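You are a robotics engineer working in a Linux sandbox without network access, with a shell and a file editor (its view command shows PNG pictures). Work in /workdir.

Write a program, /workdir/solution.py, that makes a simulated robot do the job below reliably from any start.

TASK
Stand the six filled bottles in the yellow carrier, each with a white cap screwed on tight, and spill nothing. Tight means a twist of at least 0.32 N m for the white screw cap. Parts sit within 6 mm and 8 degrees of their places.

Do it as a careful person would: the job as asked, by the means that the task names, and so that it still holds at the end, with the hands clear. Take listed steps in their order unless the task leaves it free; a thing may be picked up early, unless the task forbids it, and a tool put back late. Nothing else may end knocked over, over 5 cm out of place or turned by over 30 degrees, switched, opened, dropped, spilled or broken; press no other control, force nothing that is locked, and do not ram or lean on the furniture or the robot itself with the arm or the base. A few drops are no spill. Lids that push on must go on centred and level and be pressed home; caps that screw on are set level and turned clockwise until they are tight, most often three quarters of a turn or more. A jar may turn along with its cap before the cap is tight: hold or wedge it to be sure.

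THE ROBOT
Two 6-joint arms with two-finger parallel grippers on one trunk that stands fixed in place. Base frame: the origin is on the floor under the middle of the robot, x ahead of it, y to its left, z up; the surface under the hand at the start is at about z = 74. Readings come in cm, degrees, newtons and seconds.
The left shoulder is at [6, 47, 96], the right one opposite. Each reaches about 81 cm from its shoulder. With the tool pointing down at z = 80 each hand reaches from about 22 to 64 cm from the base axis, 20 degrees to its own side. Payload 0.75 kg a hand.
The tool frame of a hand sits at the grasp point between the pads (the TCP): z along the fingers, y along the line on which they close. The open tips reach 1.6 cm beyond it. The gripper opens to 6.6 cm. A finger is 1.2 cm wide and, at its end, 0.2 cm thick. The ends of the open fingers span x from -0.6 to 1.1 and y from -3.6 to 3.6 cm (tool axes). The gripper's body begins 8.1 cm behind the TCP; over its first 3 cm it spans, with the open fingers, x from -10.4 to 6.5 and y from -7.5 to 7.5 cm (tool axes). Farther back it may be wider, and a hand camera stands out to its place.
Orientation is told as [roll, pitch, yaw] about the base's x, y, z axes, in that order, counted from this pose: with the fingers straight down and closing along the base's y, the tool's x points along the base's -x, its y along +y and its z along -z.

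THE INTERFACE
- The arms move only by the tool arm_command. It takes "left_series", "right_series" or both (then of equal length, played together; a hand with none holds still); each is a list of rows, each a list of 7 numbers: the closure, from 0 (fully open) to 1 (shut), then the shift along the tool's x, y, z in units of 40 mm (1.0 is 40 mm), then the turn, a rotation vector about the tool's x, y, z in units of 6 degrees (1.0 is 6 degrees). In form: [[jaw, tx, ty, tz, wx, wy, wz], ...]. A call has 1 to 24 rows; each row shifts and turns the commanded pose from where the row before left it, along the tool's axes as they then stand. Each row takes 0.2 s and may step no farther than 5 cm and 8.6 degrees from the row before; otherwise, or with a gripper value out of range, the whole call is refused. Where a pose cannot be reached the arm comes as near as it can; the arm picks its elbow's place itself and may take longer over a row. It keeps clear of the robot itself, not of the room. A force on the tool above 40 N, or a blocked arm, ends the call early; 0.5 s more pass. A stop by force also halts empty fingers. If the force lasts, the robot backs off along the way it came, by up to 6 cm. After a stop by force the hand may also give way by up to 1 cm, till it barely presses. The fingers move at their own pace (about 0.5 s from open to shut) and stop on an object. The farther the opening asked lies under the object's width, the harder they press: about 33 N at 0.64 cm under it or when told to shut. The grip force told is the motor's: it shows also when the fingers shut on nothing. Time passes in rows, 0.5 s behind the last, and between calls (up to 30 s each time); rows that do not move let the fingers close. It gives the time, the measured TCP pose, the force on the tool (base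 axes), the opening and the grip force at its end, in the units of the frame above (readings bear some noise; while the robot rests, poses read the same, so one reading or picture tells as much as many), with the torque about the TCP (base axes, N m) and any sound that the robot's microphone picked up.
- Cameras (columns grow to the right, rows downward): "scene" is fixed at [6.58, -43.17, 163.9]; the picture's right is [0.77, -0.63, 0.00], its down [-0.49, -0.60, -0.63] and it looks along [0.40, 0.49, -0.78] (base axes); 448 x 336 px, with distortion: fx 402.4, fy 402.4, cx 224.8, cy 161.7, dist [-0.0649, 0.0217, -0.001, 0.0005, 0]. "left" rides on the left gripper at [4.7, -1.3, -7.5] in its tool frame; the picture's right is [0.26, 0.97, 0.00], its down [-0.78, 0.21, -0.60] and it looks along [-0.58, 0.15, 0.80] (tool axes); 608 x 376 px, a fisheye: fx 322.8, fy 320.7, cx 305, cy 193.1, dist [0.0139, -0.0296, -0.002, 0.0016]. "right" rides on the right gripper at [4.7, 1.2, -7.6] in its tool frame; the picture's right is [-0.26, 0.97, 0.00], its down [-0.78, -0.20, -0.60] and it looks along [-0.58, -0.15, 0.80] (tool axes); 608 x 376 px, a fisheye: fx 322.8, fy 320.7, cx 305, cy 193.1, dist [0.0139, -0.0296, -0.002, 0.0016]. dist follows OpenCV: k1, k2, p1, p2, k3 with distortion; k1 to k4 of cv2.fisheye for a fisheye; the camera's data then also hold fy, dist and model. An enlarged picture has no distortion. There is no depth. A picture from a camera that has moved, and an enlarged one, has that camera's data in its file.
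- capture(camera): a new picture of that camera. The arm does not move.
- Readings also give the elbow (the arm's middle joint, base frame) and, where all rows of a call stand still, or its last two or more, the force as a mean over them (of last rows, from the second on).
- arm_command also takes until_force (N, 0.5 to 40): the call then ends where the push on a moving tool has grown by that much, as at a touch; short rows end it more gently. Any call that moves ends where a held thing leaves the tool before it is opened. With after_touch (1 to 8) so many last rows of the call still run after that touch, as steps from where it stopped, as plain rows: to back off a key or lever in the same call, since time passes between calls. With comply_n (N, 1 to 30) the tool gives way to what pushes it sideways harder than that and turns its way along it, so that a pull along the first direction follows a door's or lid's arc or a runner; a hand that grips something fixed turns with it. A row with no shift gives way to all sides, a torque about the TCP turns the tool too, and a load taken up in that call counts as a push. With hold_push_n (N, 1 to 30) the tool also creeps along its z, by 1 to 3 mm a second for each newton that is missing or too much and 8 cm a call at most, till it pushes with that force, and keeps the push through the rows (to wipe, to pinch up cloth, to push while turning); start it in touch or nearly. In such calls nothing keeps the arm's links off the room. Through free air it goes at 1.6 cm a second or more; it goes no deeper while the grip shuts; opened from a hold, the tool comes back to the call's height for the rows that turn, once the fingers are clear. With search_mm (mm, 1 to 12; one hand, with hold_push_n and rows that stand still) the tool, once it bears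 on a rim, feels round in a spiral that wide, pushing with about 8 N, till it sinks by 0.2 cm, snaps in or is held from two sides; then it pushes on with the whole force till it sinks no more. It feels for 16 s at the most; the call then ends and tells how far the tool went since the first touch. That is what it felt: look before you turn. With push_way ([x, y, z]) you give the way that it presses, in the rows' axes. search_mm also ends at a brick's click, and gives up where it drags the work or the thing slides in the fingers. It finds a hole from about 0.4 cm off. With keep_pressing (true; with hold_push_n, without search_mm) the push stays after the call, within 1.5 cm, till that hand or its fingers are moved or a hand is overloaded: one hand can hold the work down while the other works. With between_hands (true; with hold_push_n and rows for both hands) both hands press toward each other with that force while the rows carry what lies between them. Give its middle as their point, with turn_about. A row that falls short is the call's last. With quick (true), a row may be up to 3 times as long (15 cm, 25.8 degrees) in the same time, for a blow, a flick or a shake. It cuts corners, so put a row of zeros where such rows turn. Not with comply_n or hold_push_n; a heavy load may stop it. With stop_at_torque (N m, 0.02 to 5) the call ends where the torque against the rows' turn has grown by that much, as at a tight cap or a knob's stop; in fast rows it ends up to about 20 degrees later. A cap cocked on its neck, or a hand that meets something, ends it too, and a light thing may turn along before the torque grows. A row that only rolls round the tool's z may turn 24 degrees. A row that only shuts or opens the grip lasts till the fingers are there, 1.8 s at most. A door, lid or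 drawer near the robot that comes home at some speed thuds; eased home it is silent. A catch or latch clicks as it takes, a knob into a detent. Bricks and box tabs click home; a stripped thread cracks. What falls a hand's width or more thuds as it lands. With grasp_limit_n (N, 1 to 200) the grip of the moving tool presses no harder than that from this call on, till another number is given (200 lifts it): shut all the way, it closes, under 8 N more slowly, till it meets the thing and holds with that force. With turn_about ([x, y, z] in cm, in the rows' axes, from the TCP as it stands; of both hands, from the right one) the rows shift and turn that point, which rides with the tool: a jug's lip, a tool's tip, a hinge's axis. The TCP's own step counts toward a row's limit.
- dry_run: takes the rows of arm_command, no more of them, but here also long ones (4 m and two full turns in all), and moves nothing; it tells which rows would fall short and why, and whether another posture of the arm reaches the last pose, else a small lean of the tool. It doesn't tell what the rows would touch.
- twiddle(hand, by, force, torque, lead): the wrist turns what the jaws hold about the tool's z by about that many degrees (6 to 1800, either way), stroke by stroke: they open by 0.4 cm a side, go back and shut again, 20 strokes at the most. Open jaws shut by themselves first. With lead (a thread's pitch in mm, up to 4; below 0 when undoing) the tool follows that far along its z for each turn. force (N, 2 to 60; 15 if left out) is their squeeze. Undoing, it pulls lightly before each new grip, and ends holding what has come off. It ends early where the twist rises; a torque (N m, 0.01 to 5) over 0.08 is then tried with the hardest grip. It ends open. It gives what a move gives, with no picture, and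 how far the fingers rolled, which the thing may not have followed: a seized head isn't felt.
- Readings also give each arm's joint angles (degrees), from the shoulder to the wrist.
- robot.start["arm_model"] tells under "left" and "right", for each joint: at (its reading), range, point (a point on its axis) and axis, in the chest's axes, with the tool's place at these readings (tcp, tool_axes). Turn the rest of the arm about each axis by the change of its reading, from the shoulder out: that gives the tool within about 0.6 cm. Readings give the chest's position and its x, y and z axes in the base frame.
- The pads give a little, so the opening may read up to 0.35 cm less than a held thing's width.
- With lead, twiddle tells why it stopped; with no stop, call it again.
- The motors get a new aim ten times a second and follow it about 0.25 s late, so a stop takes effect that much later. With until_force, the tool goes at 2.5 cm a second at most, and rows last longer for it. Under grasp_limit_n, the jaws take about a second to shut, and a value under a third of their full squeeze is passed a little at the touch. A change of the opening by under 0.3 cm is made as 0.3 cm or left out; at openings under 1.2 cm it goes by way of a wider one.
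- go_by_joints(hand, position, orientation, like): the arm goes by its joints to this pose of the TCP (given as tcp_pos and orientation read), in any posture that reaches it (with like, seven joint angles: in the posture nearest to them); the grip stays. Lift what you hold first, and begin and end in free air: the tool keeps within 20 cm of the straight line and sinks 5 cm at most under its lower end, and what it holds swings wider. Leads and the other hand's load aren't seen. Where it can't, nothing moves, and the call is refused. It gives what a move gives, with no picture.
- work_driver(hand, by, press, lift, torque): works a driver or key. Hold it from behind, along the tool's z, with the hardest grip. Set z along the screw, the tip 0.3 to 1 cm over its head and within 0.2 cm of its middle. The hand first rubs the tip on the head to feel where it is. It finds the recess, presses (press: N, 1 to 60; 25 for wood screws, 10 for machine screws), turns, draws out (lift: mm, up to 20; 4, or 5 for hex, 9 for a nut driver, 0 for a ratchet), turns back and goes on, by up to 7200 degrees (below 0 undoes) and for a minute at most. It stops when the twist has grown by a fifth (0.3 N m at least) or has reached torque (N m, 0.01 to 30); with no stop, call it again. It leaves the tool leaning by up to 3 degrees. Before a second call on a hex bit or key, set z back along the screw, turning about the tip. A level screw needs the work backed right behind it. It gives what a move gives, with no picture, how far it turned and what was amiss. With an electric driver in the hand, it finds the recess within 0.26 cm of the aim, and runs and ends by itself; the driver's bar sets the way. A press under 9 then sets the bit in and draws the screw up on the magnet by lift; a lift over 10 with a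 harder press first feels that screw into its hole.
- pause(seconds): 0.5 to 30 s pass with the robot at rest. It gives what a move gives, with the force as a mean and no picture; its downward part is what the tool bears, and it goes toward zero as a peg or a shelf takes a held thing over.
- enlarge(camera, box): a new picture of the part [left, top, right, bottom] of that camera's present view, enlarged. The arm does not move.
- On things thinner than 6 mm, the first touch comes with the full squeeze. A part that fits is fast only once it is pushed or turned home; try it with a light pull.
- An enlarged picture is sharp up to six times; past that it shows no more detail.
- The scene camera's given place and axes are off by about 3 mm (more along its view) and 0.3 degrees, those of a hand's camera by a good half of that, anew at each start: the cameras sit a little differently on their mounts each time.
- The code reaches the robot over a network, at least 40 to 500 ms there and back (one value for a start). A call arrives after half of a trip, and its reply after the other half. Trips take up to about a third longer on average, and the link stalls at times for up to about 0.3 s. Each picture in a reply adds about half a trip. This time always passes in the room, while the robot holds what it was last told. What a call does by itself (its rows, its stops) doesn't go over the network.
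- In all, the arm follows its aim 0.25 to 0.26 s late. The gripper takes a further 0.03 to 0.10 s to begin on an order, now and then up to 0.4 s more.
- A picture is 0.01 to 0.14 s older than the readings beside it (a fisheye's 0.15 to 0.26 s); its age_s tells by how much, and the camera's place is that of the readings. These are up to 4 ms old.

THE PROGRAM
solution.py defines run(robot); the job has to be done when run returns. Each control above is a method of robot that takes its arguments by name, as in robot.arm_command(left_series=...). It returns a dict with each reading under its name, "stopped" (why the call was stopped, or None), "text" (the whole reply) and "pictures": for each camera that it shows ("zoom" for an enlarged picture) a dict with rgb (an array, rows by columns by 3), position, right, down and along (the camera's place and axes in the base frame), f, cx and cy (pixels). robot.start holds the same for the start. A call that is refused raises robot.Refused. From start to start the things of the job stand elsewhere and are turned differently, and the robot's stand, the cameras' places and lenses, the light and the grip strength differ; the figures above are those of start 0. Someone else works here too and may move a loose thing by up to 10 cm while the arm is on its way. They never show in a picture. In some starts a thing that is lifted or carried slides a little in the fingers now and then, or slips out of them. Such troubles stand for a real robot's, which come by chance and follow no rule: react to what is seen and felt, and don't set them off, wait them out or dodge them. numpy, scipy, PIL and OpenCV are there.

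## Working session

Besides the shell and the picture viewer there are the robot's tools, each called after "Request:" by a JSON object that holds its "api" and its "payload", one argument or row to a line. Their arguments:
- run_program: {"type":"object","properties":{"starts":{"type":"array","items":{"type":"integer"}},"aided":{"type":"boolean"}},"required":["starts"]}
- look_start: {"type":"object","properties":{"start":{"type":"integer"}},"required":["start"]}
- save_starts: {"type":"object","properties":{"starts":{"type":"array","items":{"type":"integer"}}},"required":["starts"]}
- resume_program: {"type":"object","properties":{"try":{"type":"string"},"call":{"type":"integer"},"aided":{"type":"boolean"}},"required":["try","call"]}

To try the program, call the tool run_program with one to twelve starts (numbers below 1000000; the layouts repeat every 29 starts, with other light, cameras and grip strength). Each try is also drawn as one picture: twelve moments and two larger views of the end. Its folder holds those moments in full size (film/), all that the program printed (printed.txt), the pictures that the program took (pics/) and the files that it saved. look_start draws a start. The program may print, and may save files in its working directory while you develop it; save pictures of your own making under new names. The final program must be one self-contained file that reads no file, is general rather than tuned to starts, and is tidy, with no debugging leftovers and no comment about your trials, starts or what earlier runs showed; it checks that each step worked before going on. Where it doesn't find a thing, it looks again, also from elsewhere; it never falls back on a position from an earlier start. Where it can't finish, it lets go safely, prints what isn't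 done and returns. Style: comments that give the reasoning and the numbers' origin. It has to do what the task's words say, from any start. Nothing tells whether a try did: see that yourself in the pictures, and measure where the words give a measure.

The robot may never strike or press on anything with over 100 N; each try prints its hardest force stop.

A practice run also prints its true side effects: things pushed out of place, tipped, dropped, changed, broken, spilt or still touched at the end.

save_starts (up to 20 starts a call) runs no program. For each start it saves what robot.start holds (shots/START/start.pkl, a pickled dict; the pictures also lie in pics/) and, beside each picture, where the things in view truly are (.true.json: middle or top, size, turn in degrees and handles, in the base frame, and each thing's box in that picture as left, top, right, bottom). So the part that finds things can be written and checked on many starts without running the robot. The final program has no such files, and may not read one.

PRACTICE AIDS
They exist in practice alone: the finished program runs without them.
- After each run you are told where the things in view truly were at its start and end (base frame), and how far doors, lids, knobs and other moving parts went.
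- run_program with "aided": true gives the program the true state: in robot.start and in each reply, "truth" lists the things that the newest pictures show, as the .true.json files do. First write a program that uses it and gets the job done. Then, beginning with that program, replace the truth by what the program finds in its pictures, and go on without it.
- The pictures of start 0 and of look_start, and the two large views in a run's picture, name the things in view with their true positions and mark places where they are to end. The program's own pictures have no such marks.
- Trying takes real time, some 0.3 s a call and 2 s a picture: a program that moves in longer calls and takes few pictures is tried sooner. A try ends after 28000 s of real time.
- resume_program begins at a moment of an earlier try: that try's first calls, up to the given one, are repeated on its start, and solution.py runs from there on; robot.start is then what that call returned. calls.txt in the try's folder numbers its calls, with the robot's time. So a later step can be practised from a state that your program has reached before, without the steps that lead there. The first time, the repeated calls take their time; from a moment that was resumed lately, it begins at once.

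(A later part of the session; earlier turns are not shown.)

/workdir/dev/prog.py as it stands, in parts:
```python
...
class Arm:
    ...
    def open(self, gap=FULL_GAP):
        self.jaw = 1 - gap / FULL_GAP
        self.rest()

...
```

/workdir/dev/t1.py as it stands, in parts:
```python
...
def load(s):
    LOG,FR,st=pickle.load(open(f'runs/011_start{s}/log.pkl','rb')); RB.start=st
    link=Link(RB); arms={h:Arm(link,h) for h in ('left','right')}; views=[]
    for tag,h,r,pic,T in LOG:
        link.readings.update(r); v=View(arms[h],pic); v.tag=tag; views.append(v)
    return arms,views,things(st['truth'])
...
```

View /workdir/dev/a.png

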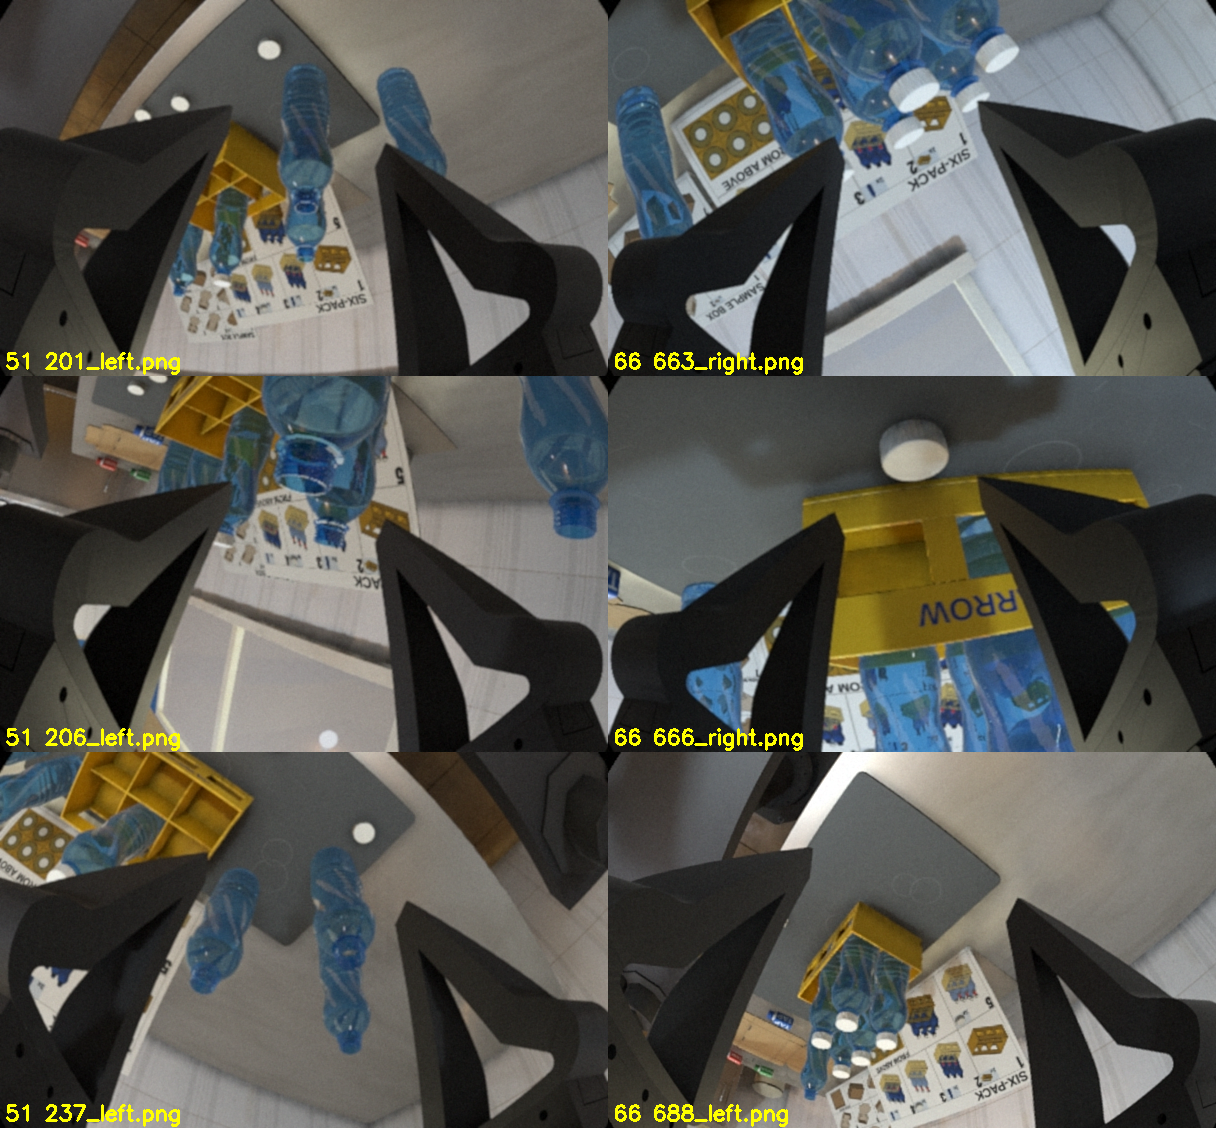

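```bash
cd /workdir; sed -n '186,204p' runs/028_start51/calls.txt | tr '\n' ';'; echo; ls runs/028_start51/pics/*.png | xargs -n1 basename | sort -n | awk -F_ '$1>150 && $1<270' | tr '\n' ' '; echo;  ls runs/028_start66/pics/*.png | xargs -n1 basename | sort -n | awk -F_ '$1>650 && $1<720' | tr '\n' ' '
```

```text
186 408.4 s arm_command;187 409.8 s pause;188 410.1 s capture;189 412.1 s arm_command;190 413.4 s pause;191 413.8 s capture;192 416.7 s arm_command;193 419.5 s arm_command;194 420.8 s pause;195 421.1 s capture;196 424.1 s arm_command;197 425.6 s pause;198 425.9 s capture;199 427.9 s arm_command;200 429.2 s pause;201 429.5 s capture;202 432.3 s arm_command;203 440.1 s arm_command;204 441.7 s arm_command;
170_right.png 173_right.png 182_left.png 197_left.png 201_left.png 206_left.png 220_right.png 223_right.png 226_right.png 231_left.png 234_left.png 237_left.png 244_left.png 247_left.png 252_left.png 260_right.png 
663_right.png 666_right.png 678_right.png 681_right.png 684_right.png 688_left.png 691_left.png 694_left.png 701_right.png 710_left.png 
```

```bash
cd /workdir; python - <<'EOF'
import numpy as np, cv2, json, glob, os
d='runs/028_start66/pics/'
print([os.path.basename(f) for f in sorted(glob.glob(d+'7*.png'))][:8])
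def spot(name):
    im=cv2.imread(d+name+'.png'); c=json.load(open(d+name+'.json')); return im,c
ims=[]
for n in ['666_right','684_right','701_right']+[os.path.basename(f)[:-4] for f in sorted(glob.glob(d+'7*_right.png'))][1:4]:
    im,c=spot(n); cv2.putText(im,f"{n} cam {np.round(c['position'],0)}",(5,368),0,.7,(0,255,255),2); ims.append(im)
cv2.imwrite('dev/a.png',np.vstack([np.hstack(ims[i:i+2]) for i in range(0,6,2)]))
EOF
```

```text
['701_right.png', '710_left.png', '722_right.png', '725_right.png', '737_left.png', '741_left.png', '744_left.png', '753_right.png']
```

View /workdir/dev/a.png

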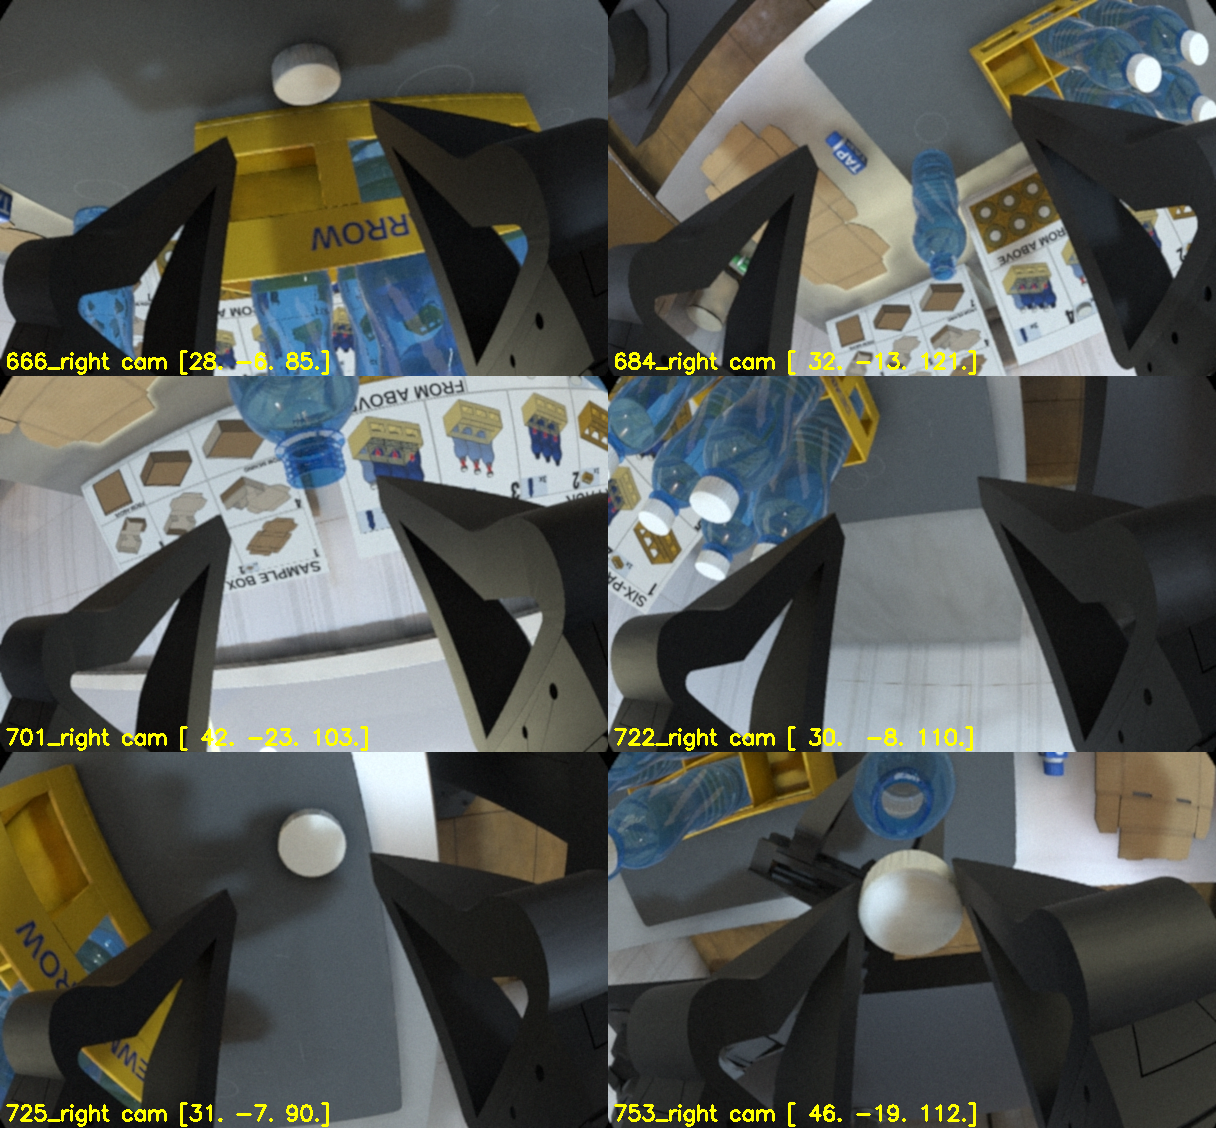

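Request:
{"api": "run_program", "payload": {
  "starts": [46,75,52,53,83,56,57]
}}

```text
start 46: the program ran to its end; ended at 1440 s after 804 calls; force stops 0; side effects: none; picture: runs/029_start46/film.png
truly, at the start (base frame, cm): filled bottle middle [54.6, 18.5, 86.7], turned -90.0 degrees; filled bottle middle [57.7, 27.1, 86.7], turned 77.0 degrees; filled bottle middle [35.5, 24.8, 86.7], turned 180.0 degrees; filled bottle middle [57.0, -16.9, 86.7], turned -126.0 degrees; filled bottle middle [51.6, -26.0, 86.7], turned -90.0 degrees; filled bottle middle [35.0, -22.1, 86.7], turned 68.0 degrees; white screw cap middle [44.6, 15.2, 75.7], turned -98.0 degrees; white screw cap middle [37.5, 13.8, 75.7], turned 135.0 degrees; white screw cap middle [35.4, -1.8, 75.7], turned 166.0 degrees; white screw cap middle [31.7, -11.1, 75.7], turned 111.0 degrees; white screw cap middle [38.4, -9.3, 75.7], turned -159.0 degrees; white screw cap middle [29.6, -2.1, 75.7], turned -66.0 degrees; bottle carrier middle [49.6, 1.0, 79.6], turned -90.0 degrees; grey work board middle [44.1, 1.0, 74.5], turned -90.0 degrees; blue water sample middle [44.7, -34.5, 75.4], turned -178.0 degrees; brown sample box left front ear middle [35.9, -43.2, 74.1], turned to -0.0 degrees (shut 90.0, open 0.0)
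truly, at the end (base frame, cm): filled bottle middle [46.1, 8.1, 87.2], turned -110.0 degrees; filled bottle middle [45.8, -6.2, 87.2], turned 88.0 degrees; filled bottle middle [53.6, 8.1, 87.2], turned 170.0 degrees; filled bottle middle [46.0, 1.0, 87.2], turned -108.0 degrees; filled bottle middle [53.2, -6.2, 87.2], turned -72.0 degrees; filled bottle middle [53.1, 1.2, 87.2], turned 67.0 degrees; white screw cap middle [45.8, -6.2, 98.5], turned 71.0 degrees; white screw cap middle [46.1, 8.1, 98.5], turned -91.0 degrees; white screw cap middle [53.1, 1.2, 98.5], turned -2.0 degrees; white screw cap middle [53.2, -6.2, 98.5], turned -113.0 degrees; white screw cap middle [46.0, 1.0, 98.5], turned 72.0 degrees; white screw cap middle [53.6, 8.1, 98.5], turned 99.0 degrees
truly, parts that move: brown sample box left front ear turns from 90 (shut) to 0 (open) degrees: -0 at the start, -0 to -0 on the way, -0 at the end; brown sample box left side turns from 90 (shut) to 0 (open) degrees: 0 at the start, 0 to 0 on the way, 0 at the end; brown sample box left back ear turns from 90 (shut) to 0 (open) degrees: 0 at the start, 0 to 0 on the way, 0 at the end; brown sample box left lid wing turns from 90 (shut) to 0 (open) degrees: 0 at the start, 0 to 0 on the way, 0 at the end; brown sample box inner wall turns from 90 (shut) to 0 (open) degrees: 0 at the start, 0 to 0 on the way, 0 at the end; brown sample box front wall turns from 90 (shut) to 0 (open) degrees: -0 at the start, -0 to -0 on the way, -0 at the end
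Done.

start 75: the program ran to its end; ended at 1788 s after 893 calls; force stops 0; side effects: none; picture: runs/029_start75/film.png
truly, at the start (base frame, cm): filled bottle middle [54.6, 18.5, 86.7], turned -90.0 degrees; filled bottle middle [57.7, 27.1, 86.7], turned 77.0 degrees; filled bottle middle [35.5, 24.8, 86.7], turned 180.0 degrees; filled bottle middle [57.0, -16.9, 86.7], turned -126.0 degrees; filled bottle middle [51.6, -26.0, 86.7], turned -90.0 degrees; filled bottle middle [35.0, -22.1, 86.7], turned 68.0 degrees; white screw cap middle [44.6, 15.2, 75.7], turned -98.0 degrees; white screw cap middle [37.5, 13.8, 75.7], turned 135.0 degrees; white screw cap middle [35.4, -1.8, 75.7], turned 166.0 degrees; white screw cap middle [31.7, -11.1, 75.7], turned 111.0 degrees; white screw cap middle [38.4, -9.3, 75.7], turned -159.0 degrees; white screw cap middle [29.6, -2.1, 75.7], turned -66.0 degrees; bottle carrier middle [49.6, 1.0, 79.6], turned -90.0 degrees; grey work board middle [44.1, 1.0, 74.5], turned -90.0 degrees; blue water sample middle [44.7, -34.5, 75.4], turned -178.0 degrees; brown sample box left front ear middle [35.9, -43.2, 74.1], turned to -0.0 degrees (shut 90.0, open 0.0)
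truly, at the end (base frame, cm): filled bottle middle [46.2, 8.3, 87.2], turned -109.0 degrees; filled bottle middle [45.9, -6.2, 87.2], turned 89.0 degrees; filled bottle middle [53.3, 8.4, 87.2], turned 169.0 degrees; filled bottle middle [45.9, 1.1, 87.2], turned -138.0 degrees; filled bottle middle [53.1, -6.5, 87.2], turned -74.0 degrees; filled bottle middle [53.2, 1.1, 87.2], turned 63.0 degrees; white screw cap middle [45.9, -6.2, 98.5], turned 91.0 degrees; white screw cap middle [46.2, 8.3, 98.5], turned -86.0 degrees; white screw cap middle [53.2, 1.1, 98.5], turned -6.0 degrees; white screw cap middle [53.1, -6.5, 98.5], turned -120.0 degrees; white screw cap middle [45.9, 1.1, 98.5], turned 101.0 degrees; white screw cap middle [53.3, 8.4, 98.5], turned 98.0 degrees
truly, parts that move: brown sample box left front ear turns from 90 (shut) to 0 (open) degrees: -0 at the start, -0 to -0 on the way, -0 at the end; brown sample box left side turns from 90 (shut) to 0 (open) degrees: 0 at the start, 0 to 0 on the way, 0 at the end; brown sample box left back ear turns from 90 (shut) to 0 (open) degrees: 0 at the start, 0 to 0 on the way, 0 at the end; brown sample box left lid wing turns from 90 (shut) to 0 (open) degrees: 0 at the start, 0 to 0 on the way, 0 at the end; brown sample box inner wall turns from 90 (shut) to 0 (open) degrees: 0 at the start, 0 to 0 on the way, 0 at the end; brown sample box front wall turns from 90 (shut) to 0 (open) degrees: -0 at the start, -0 to -0 on the way, -0 at the end; brown sample box wall top turns from 90 (shut) to 0 (open) degrees: -0 at the start, -0 to -0 on the way, -0 at the end
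Looking again: the right arm was stopped: stopped in row 12 (right hand): the held thing left the tool; the commanded pose is now the measured one
Looking again: the left arm was stopped: stopped in row 11 (left hand): the held thing left the tool; the commanded pose is now the measured one
Done.

start 52: the program ran to its end; ended at 1548 s after 793 calls; force stops 0; side effects: none; picture: runs/029_start52/film.png
truly, at the start (base frame, cm): filled bottle middle [52.4, 8.9, 86.7], turned 67.0 degrees; filled bottle middle [57.5, 28.6, 85.7], turned 160.0 degrees; filled bottle middle [34.7, 16.0, 86.7], turned -57.0 degrees; filled bottle middle [54.6, -26.5, 86.7], turned -90.0 degrees; filled bottle middle [48.0, -35.8, 86.7], turned 74.0 degrees; filled bottle middle [45.8, -25.6, 86.7], turned -64.0 degrees; white screw cap middle [32.2, 0.2, 75.7], turned 90.0 degrees; white screw cap middle [38.2, -0.9, 75.7], turned 11.0 degrees; white screw cap middle [44.3, 9.1, 75.7], turned -7.0 degrees; white screw cap middle [31.3, -6.5, 75.7], turned -13.0 degrees; white screw cap middle [31.8, -32.2, 75.7], turned -48.0 degrees; white screw cap middle [37.1, -12.5, 75.7], turned -109.0 degrees; bottle carrier middle [49.6, -9.0, 79.6], turned -90.0 degrees; grey work board middle [44.1, -9.0, 74.5], turned -90.0 degrees; blue water sample middle [44.7, -44.5, 75.4], turned -178.0 degrees; brown sample box left front ear middle [35.9, -53.2, 74.1], turned to -0.0 degrees (shut 90.0, open 0.0)
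truly, at the end (base frame, cm): filled bottle middle [53.4, -16.4, 87.2], turned 1.0 degrees; filled bottle middle [46.0, -16.1, 87.2], turned 92.0 degrees; filled bottle middle [53.3, -1.7, 87.2], turned -48.0 degrees; filled bottle middle [45.8, -9.0, 87.2], turned -82.0 degrees; filled bottle middle [46.0, -1.9, 87.2], turned 113.0 degrees; filled bottle middle [53.1, -8.7, 87.2], turned -51.0 degrees; white screw cap middle [53.3, -1.7, 98.5], turned -106.0 degrees; white screw cap middle [46.0, -16.1, 98.5], turned 113.0 degrees; white screw cap middle [53.4, -16.4, 98.5], turned 125.0 degrees; white screw cap middle [53.1, -8.7, 98.5], turned 90.0 degrees; white screw cap middle [46.0, -1.9, 98.5], turned 115.0 degrees; white screw cap middle [45.8, -9.0, 98.5], turned 62.0 degrees
truly, parts that move: brown sample box left front ear turns from 90 (shut) to 0 (open) degrees: -0 at the start, -0 to -0 on the way, -0 at the end; brown sample box left side turns from 90 (shut) to 0 (open) degrees: 0 at the start, 0 to 0 on the way, 0 at the end; brown sample box left back ear turns from 90 (shut) to 0 (open) degrees: 0 at the start, 0 to 0 on the way, 0 at the end; brown sample box front wall turns from 90 (shut) to 0 (open) degrees: -0 at the start, -0 to -0 on the way, -0 at the end; brown sample box lid turns from 90 (shut) to 0 (open) degrees: -0 at the start, -0 to -0 on the way, -0 at the end
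Done.

start 53: the program ran to its end; ended at 1279 s after 740 calls; force stops 0; side effects: none; picture: runs/029_start53/film.png
truly, at the start (base frame, cm): filled bottle middle [57.0, 18.0, 86.7], turned 163.0 degrees; filled bottle middle [59.2, 27.8, 86.7], turned 137.0 degrees; filled bottle middle [35.1, 18.5, 86.7], turned 170.0 degrees; filled bottle middle [54.6, -16.5, 86.7], turned -90.0 degrees; filled bottle middle [55.5, -25.3, 86.7], turned -105.0 degrees; filled bottle middle [40.3, -21.8, 86.7], turned 169.0 degrees; white screw cap middle [36.8, 27.3, 75.7], turned -82.0 degrees; white screw cap middle [45.7, 21.1, 75.7], turned -98.0 degrees; white screw cap middle [35.9, 1.9, 75.7], turned 115.0 degrees; white screw cap middle [33.1, -21.7, 75.7], turned -85.0 degrees; white screw cap middle [30.2, -9.6, 75.7], turned 127.0 degrees; white screw cap middle [37.1, -11.6, 75.7], turned 60.0 degrees; grey work board middle [44.1, 1.0, 74.5], turned -90.0 degrees; bottle carrier middle [49.6, 1.0, 79.6], turned -90.0 degrees; blue water sample middle [44.6, -34.5, 75.4], turned -178.0 degrees
truly, at the end (base frame, cm): filled bottle middle [46.0, 1.1, 87.2], turned 142.0 degrees; filled bottle middle [46.0, 8.1, 87.2], turned 104.0 degrees; filled bottle middle [53.4, 8.3, 87.2], turned -179.0 degrees; filled bottle middle [53.0, -6.1, 87.2], turned -80.0 degrees; filled bottle middle [45.9, -6.3, 87.2], turned -97.0 degrees; filled bottle middle [53.1, 1.2, 87.2], turned 179.0 degrees; white screw cap middle [46.0, 1.1, 98.5], turned 77.0 degrees; white screw cap middle [53.4, 8.3, 98.5], turned 86.0 degrees; white screw cap middle [53.1, 1.2, 98.5], turned -46.0 degrees; white screw cap middle [45.9, -6.3, 98.5], turned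 115.0 degrees; white screw cap middle [53.0, -6.1, 98.5], turned 174.0 degrees; white screw cap middle [46.0, 8.1, 98.5], turned -132.0 degrees
truly, parts that move: brown sample box left front ear turns from 90 (shut) to 0 (open) degrees: -0 at the start, -0 to -0 on the way, -0 at the end; brown sample box left side turns from 90 (shut) to 0 (open) degrees: 0 at the start, 0 to 0 on the way, 0 at the end; brown sample box left back ear turns from 90 (shut) to 0 (open) degrees: 0 at the start, 0 to 0 on the way, 0 at the end; brown sample box left lid wing turns from 90 (shut) to 0 (open) degrees: 0 at the start, 0 to 0 on the way, 0 at the end
Done.

start 83: the program ran to its end; ended at 1608 s after 835 calls; force stops 0; side effects: none; picture: runs/029_start83/film.png
truly, at the start (base frame, cm): filled bottle middle [59.6, 13.5, 86.7], turned -90.0 degrees; filled bottle middle [58.8, 25.7, 86.7], turned 155.0 degrees; filled bottle middle [49.0, 14.0, 86.7], turned 15.0 degrees; filled bottle middle [59.6, -21.5, 86.7], turned -90.0 degrees; filled bottle middle [56.6, -31.0, 86.7], turned -90.0 degrees; filled bottle middle [49.6, -24.0, 86.7], turned -90.0 degrees; white screw cap middle [41.3, -0.6, 75.7], turned 21.0 degrees; white screw cap middle [35.3, -4.9, 75.7], turned 127.0 degrees; white screw cap middle [35.0, 6.5, 75.7], turned -162.0 degrees; white screw cap middle [40.2, 12.6, 75.7], turned -133.0 degrees; white screw cap middle [36.2, -26.4, 75.7], turned -30.0 degrees; white screw cap middle [43.9, -31.0, 75.7], turned 157.0 degrees; grey work board middle [49.1, -4.0, 74.5], turned -90.0 degrees; bottle carrier middle [54.6, -4.0, 79.6], turned -90.0 degrees
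truly, at the end (base frame, cm): filled bottle middle [51.3, -11.1, 87.2], turned 17.0 degrees; filled bottle middle [51.1, 3.3, 87.2], turned 131.0 degrees; filled bottle middle [58.2, 3.0, 87.2], turned -14.0 degrees; filled bottle middle [58.1, -11.3, 87.2], turned -68.0 degrees; filled bottle middle [50.8, -4.0, 87.2], turned -74.0 degrees; filled bottle middle [58.1, -3.7, 87.2], turned -53.0 degrees; white screw cap middle [58.2, 3.0, 98.5], turned 120.0 degrees; white screw cap middle [58.1, -3.7, 98.5], turned -65.0 degrees; white screw cap middle [51.1, 3.3, 98.5], turned 35.0 degrees; white screw cap middle [51.3, -11.1, 98.5], turned 79.0 degrees; white screw cap middle [50.8, -4.0, 98.5], turned 33.0 degrees
truly, parts that move: brown sample box left front ear turns from 90 (shut) to 0 (open) degrees: -0 at the start, -0 to -0 on the way, -0 at the end; brown sample box left side turns from 90 (shut) to 0 (open) degrees: 0 at the start, 0 to 0 on the way, 0 at the end; brown sample box left back ear turns from 90 (shut) to 0 (open) degrees: 0 at the start, 0 to 0 on the way, 0 at the end; brown sample box front wall turns from 90 (shut) to 0 (open) degrees: -0 at the start, -0 to -0 on the way, -0 at the end; brown sample box inner wall turns from 90 (shut) to 0 (open) degrees: 0 at the start, 0 to 0 on the way, 0 at the end; brown sample box left lid wing turns from 90 (shut) to 0 (open) degrees: 0 at the start, 0 to 0 on the way, 0 at the end
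Looking again: the cap is not where it should be
Done.

start 56: the program ran to its end; ended at 1318 s after 740 calls; force stops 0; side effects: none; picture: runs/029_start56/film.png
truly, at the start (base frame, cm): filled bottle middle [52.9, 18.0, 86.7], turned 124.0 degrees; filled bottle middle [53.6, 28.4, 86.7], turned -63.0 degrees; filled bottle middle [32.1, 10.6, 86.7], turned -177.0 degrees; filled bottle middle [51.7, -15.5, 86.7], turned 21.0 degrees; filled bottle middle [51.6, -26.0, 86.7], turned -90.0 degrees; filled bottle middle [41.3, -17.8, 86.7], turned 81.0 degrees; white screw cap middle [37.1, 18.5, 75.7], turned 175.0 degrees; white screw cap middle [36.0, 26.2, 75.7], turned 153.0 degrees; white screw cap middle [44.7, 21.8, 75.7], turned 73.0 degrees; white screw cap middle [30.1, -5.2, 75.7], turned 138.0 degrees; white screw cap middle [44.4, 16.2, 75.7], turned 22.0 degrees; white screw cap middle [32.6, -24.6, 75.7], turned 172.0 degrees; bottle carrier middle [49.6, 1.0, 79.6], turned -90.0 degrees; grey work board middle [44.1, 1.0, 74.5], turned -90.0 degrees; blue water sample middle [44.6, -34.5, 75.4], turned -178.0 degrees; brown sample box left front ear middle [35.9, -43.2, 74.1], turned to -0.0 degrees (shut 90.0, open 0.0)
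truly, at the end (base frame, cm): filled bottle middle [53.4, 8.2, 87.2], turned 108.0 degrees; filled bottle middle [46.3, 1.2, 87.2], turned -83.0 degrees; filled bottle middle [53.5, 1.2, 87.2], turned -146.0 degrees; filled bottle middle [46.2, -6.5, 87.2], turned 28.0 degrees; filled bottle middle [46.0, 8.2, 87.2], turned -68.0 degrees; filled bottle middle [53.6, -6.3, 87.2], turned 84.0 degrees; white screw cap middle [46.2, -6.5, 98.5], turned -89.0 degrees; white screw cap middle [53.4, 8.2, 98.5], turned -45.0 degrees; white screw cap middle [46.3, 1.2, 98.5], turned -103.0 degrees; white screw cap middle [53.5, 1.2, 98.5], turned -30.0 degrees; white screw cap middle [46.0, 8.2, 98.5], turned -147.0 degrees; white screw cap middle [53.6, -6.3, 98.5], turned 11.0 degrees
truly, parts that move: brown sample box left front ear turns from 90 (shut) to 0 (open) degrees: -0 at the start, -0 to -0 on the way, -0 at the end; brown sample box left side turns from 90 (shut) to 0 (open) degrees: 0 at the start, 0 to 0 on the way, 0 at the end; brown sample box left back ear turns from 90 (shut) to 0 (open) degrees: 0 at the start, 0 to 0 on the way, 0 at the end; brown sample box left lid wing turns from 90 (shut) to 0 (open) degrees: 0 at the start, 0 to 0 on the way, 0 at the end
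Done.

start 57: the program ran to its end; ended at 1358 s after 764 calls; force stops 0; side effects: none; picture: runs/029_start57/film.png
truly, at the start (base frame, cm): filled bottle middle [54.6, 18.5, 86.7], turned -90.0 degrees; filled bottle middle [57.7, 27.5, 86.7], turned -152.0 degrees; filled bottle middle [36.2, -1.6, 86.7], turned 173.0 degrees; filled bottle middle [54.6, -16.5, 86.7], turned -90.0 degrees; filled bottle middle [51.6, -26.0, 86.7], turned -90.0 degrees; filled bottle middle [43.3, -23.5, 86.7], turned -168.0 degrees; white screw cap middle [30.9, 5.7, 75.7], turned -62.0 degrees; white screw cap middle [39.2, 25.9, 75.7], turned -48.0 degrees; white screw cap middle [32.3, 23.3, 75.7], turned -142.0 degrees; white screw cap middle [35.5, -8.6, 75.7], turned -174.0 degrees; white screw cap middle [32.1, -24.8, 75.7], turned -139.0 degrees; white screw cap middle [34.1, -13.8, 75.7], turned -54.0 degrees; grey work board middle [44.1, 1.0, 74.5], turned -90.0 degrees; bottle carrier middle [49.6, 1.0, 79.6], turned -90.0 degrees; blue water sample middle [44.6, -34.5, 75.4], turned -178.0 degrees; brown sample box left front ear middle [35.9, -43.2, 74.1], turned to -0.0 degrees (shut 90.0, open 0.0)
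truly, at the end (base frame, cm): filled bottle middle [53.0, 7.9, 87.2], turned -110.0 degrees; filled bottle middle [45.8, 8.2, 87.2], turned 170.0 degrees; filled bottle middle [53.2, 0.8, 87.2], turned -177.0 degrees; filled bottle middle [46.1, 1.0, 87.2], turned -84.0 degrees; filled bottle middle [46.0, -6.1, 87.2], turned -71.0 degrees; filled bottle middle [53.4, -6.2, 87.2], turned -165.0 degrees; white screw cap middle [53.0, 7.9, 98.5], turned 106.0 degrees; white screw cap middle [46.0, -6.1, 98.5], turned 66.0 degrees; white screw cap middle [45.8, 8.2, 98.5], turned -67.0 degrees; white screw cap middle [53.4, -6.2, 98.5], turned -26.0 degrees; white screw cap middle [53.2, 0.8, 98.5], turned 121.0 degrees; white screw cap middle [46.1, 1.0, 98.5], turned 8.0 degrees
truly, parts that move: brown sample box left front ear turns from 90 (shut) to 0 (open) degrees: -0 at the start, -0 to -0 on the way, -0 at the end; brown sample box left side turns from 90 (shut) to 0 (open) degrees: 0 at the start, 0 to 0 on the way, 0 at the end; brown sample box left back ear turns from 90 (shut) to 0 (open) degrees: 0 at the start, 0 to 0 on the way, 0 at the end; brown sample box left lid wing turns from 90 (shut) to 0 (open) degrees: 0 at the start, 0 to 0 on the way, 0 at the end; brown sample box inner wall turns from 90 (shut) to 0 (open) degrees: 0 at the start, 0 to 0 on the way, 0 at the end
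Done.
```

```bash
cd /workdir; md5sum solution.py; python - <<'EOF'
import numpy as np, cv2, json, glob, os
def files(s): return sorted([f for f in glob.glob(f'runs/029_start{s}/pics/*t.png') if not os.path.basename(f).startswith('000_')],key=lambda f:int(os.path.basename(f).split('_')[0]))
def tag(f,s):
    im=cv2.imread(f); cv2.putText(im,f'{s} {os.path.basename(f)}',(5,368),0,.7,(0,255,255),2); return im
F=files(83); ims=[tag(f,83) for f in (F[-7],F[-6],F[-3],F[-2])]
F=files(75); P=[np.array(json.load(open(f[:-4]+'.json'))['position']) for f in F]
sw=[i for i,p in enumerate(P) if np.linalg.norm(p-[30,-44,126])<6]; print([os.path.basename(F[i]) for i in sw])
for i in sw[1:3]:
    ims+=[tag(F[i-1],75),tag(F[i+2],75)]; print(P[i-1].round())
cv2.imwrite('dev/a.png',np.vstack([np.hstack(ims[i:i+2]) for i in range(0,8,2)]))
E={46:((49.6,1),[(46.1,8.1),(45.8,-6.2),(53.6,8.1),(46,1),(53.2,-6.2),(53.1,1.2)]),
75:((49.6,1),[(46.2,8.3),(45.9,-6.2),(53.3,8.4),(45.9,1.1),(53.1,-6.5),(53.2,1.1)]),
52:((49.6,-9),[(53.4,-16.4),(46,-16.1),(53.3,-1.7),(45.8,-9),(46,-1.9),(53.1,-8.7)]),
53:((49.6,1),[(46,1.1),(46,8.1),(53.4,8.3),(53,-6.1),(45.9,-6.3),(53.1,1.2)]),
83:((54.6,-4),[(51.3,-11.1),(51.1,3.3),(58.2,3),(58.1,-11.3),(50.8,-4),(58.1,-3.7)]),
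56:((49.6,1),[(53.4,8.2),(46.3,1.2),(53.5,1.2),(46.2,-6.5),(46,8.2),(53.6,-6.3)]),
57:((49.6,1),[(53,7.9),(45.8,8.2),(53.2,.8),(46.1,1),(46,-6.1),(53.4,-6.2)])}
cells=np.array([(x,y) for x in(-3.65,3.65) for y in(-7.3,0,7.3)])
for s,(c,b) in E.items():
    d=np.linalg.norm(np.array(b)[:,None]-c-cells,axis=2); print(s,len(set(d.argmin(1))),round(10*d.min(1).max(),1),end=' | ')
EOF
```

```text
46d8fa870a60d763dc383e3b6cb302ad  solution.py
['041_right.png', '446_right.png', '835_right.png', '940_right.png']
[ 29. -10.  88.]
[37. 27. 91.]
46 6 4.0 | 75 6 2.5 | 52 6 3.4 | 53 6 3.2 | 83 6 4.0 | 56 6 4.0 | 57 6 4.7 | 
```

View /workdir/dev/a.png

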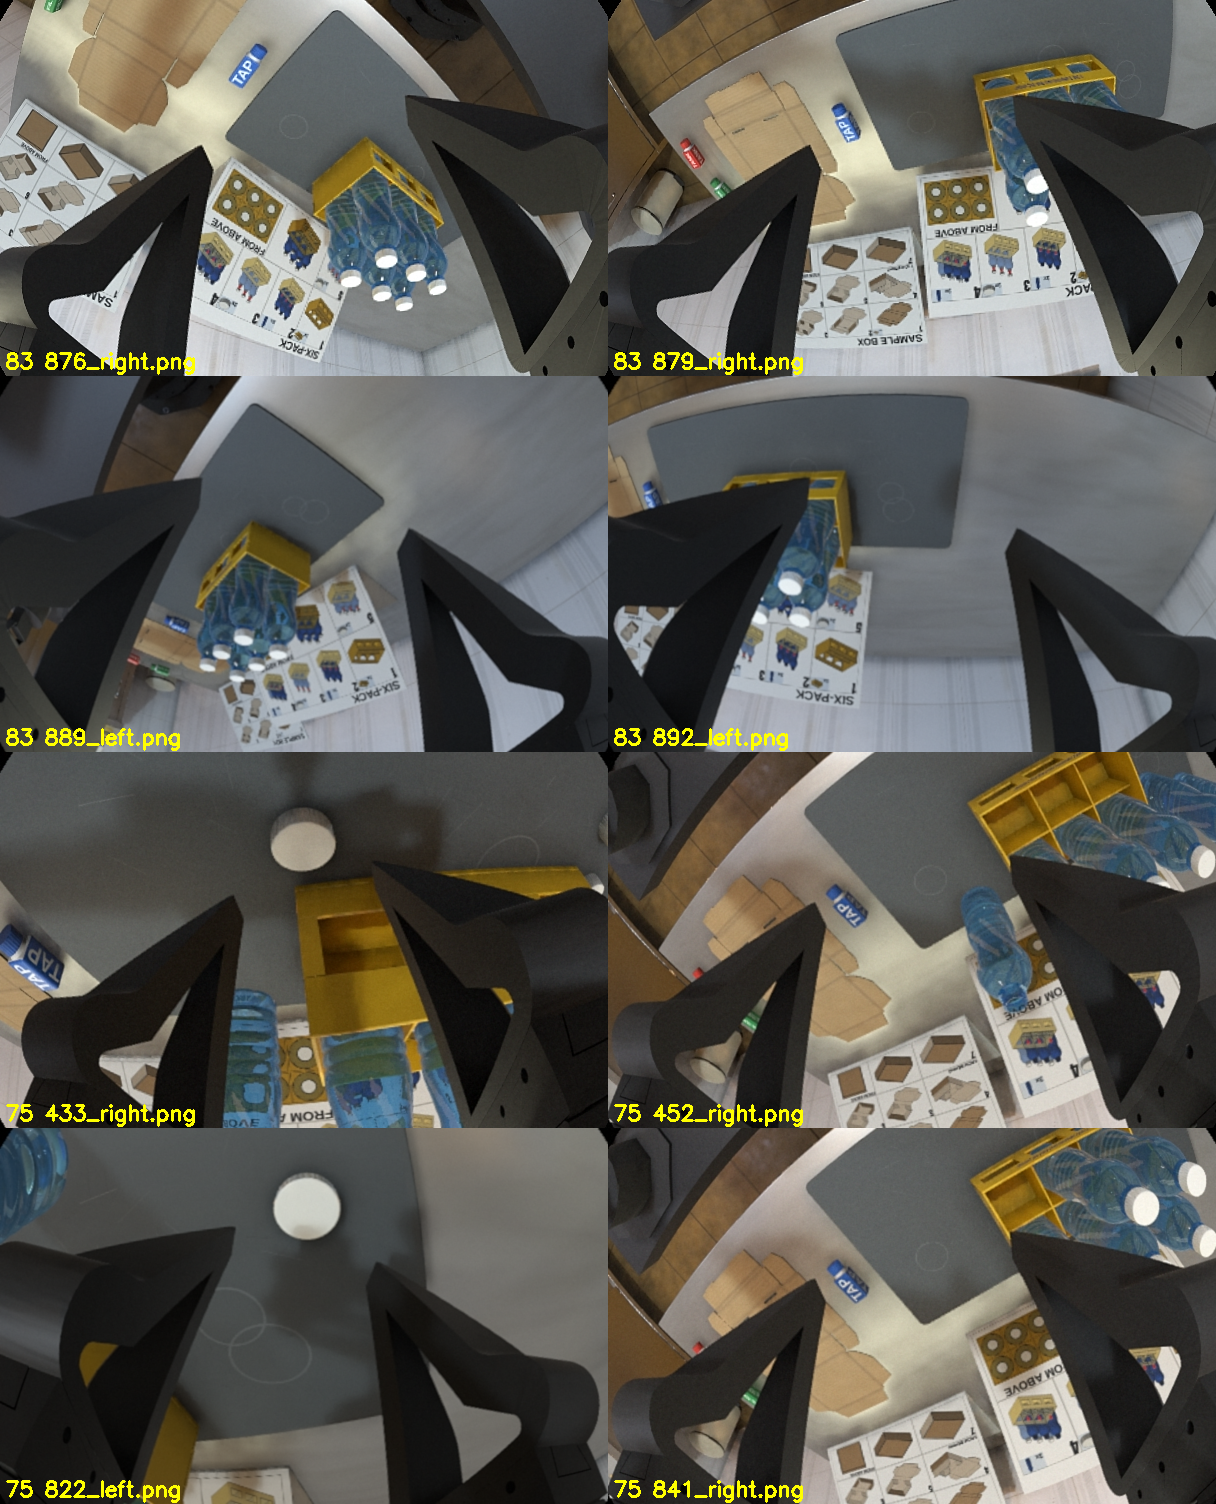

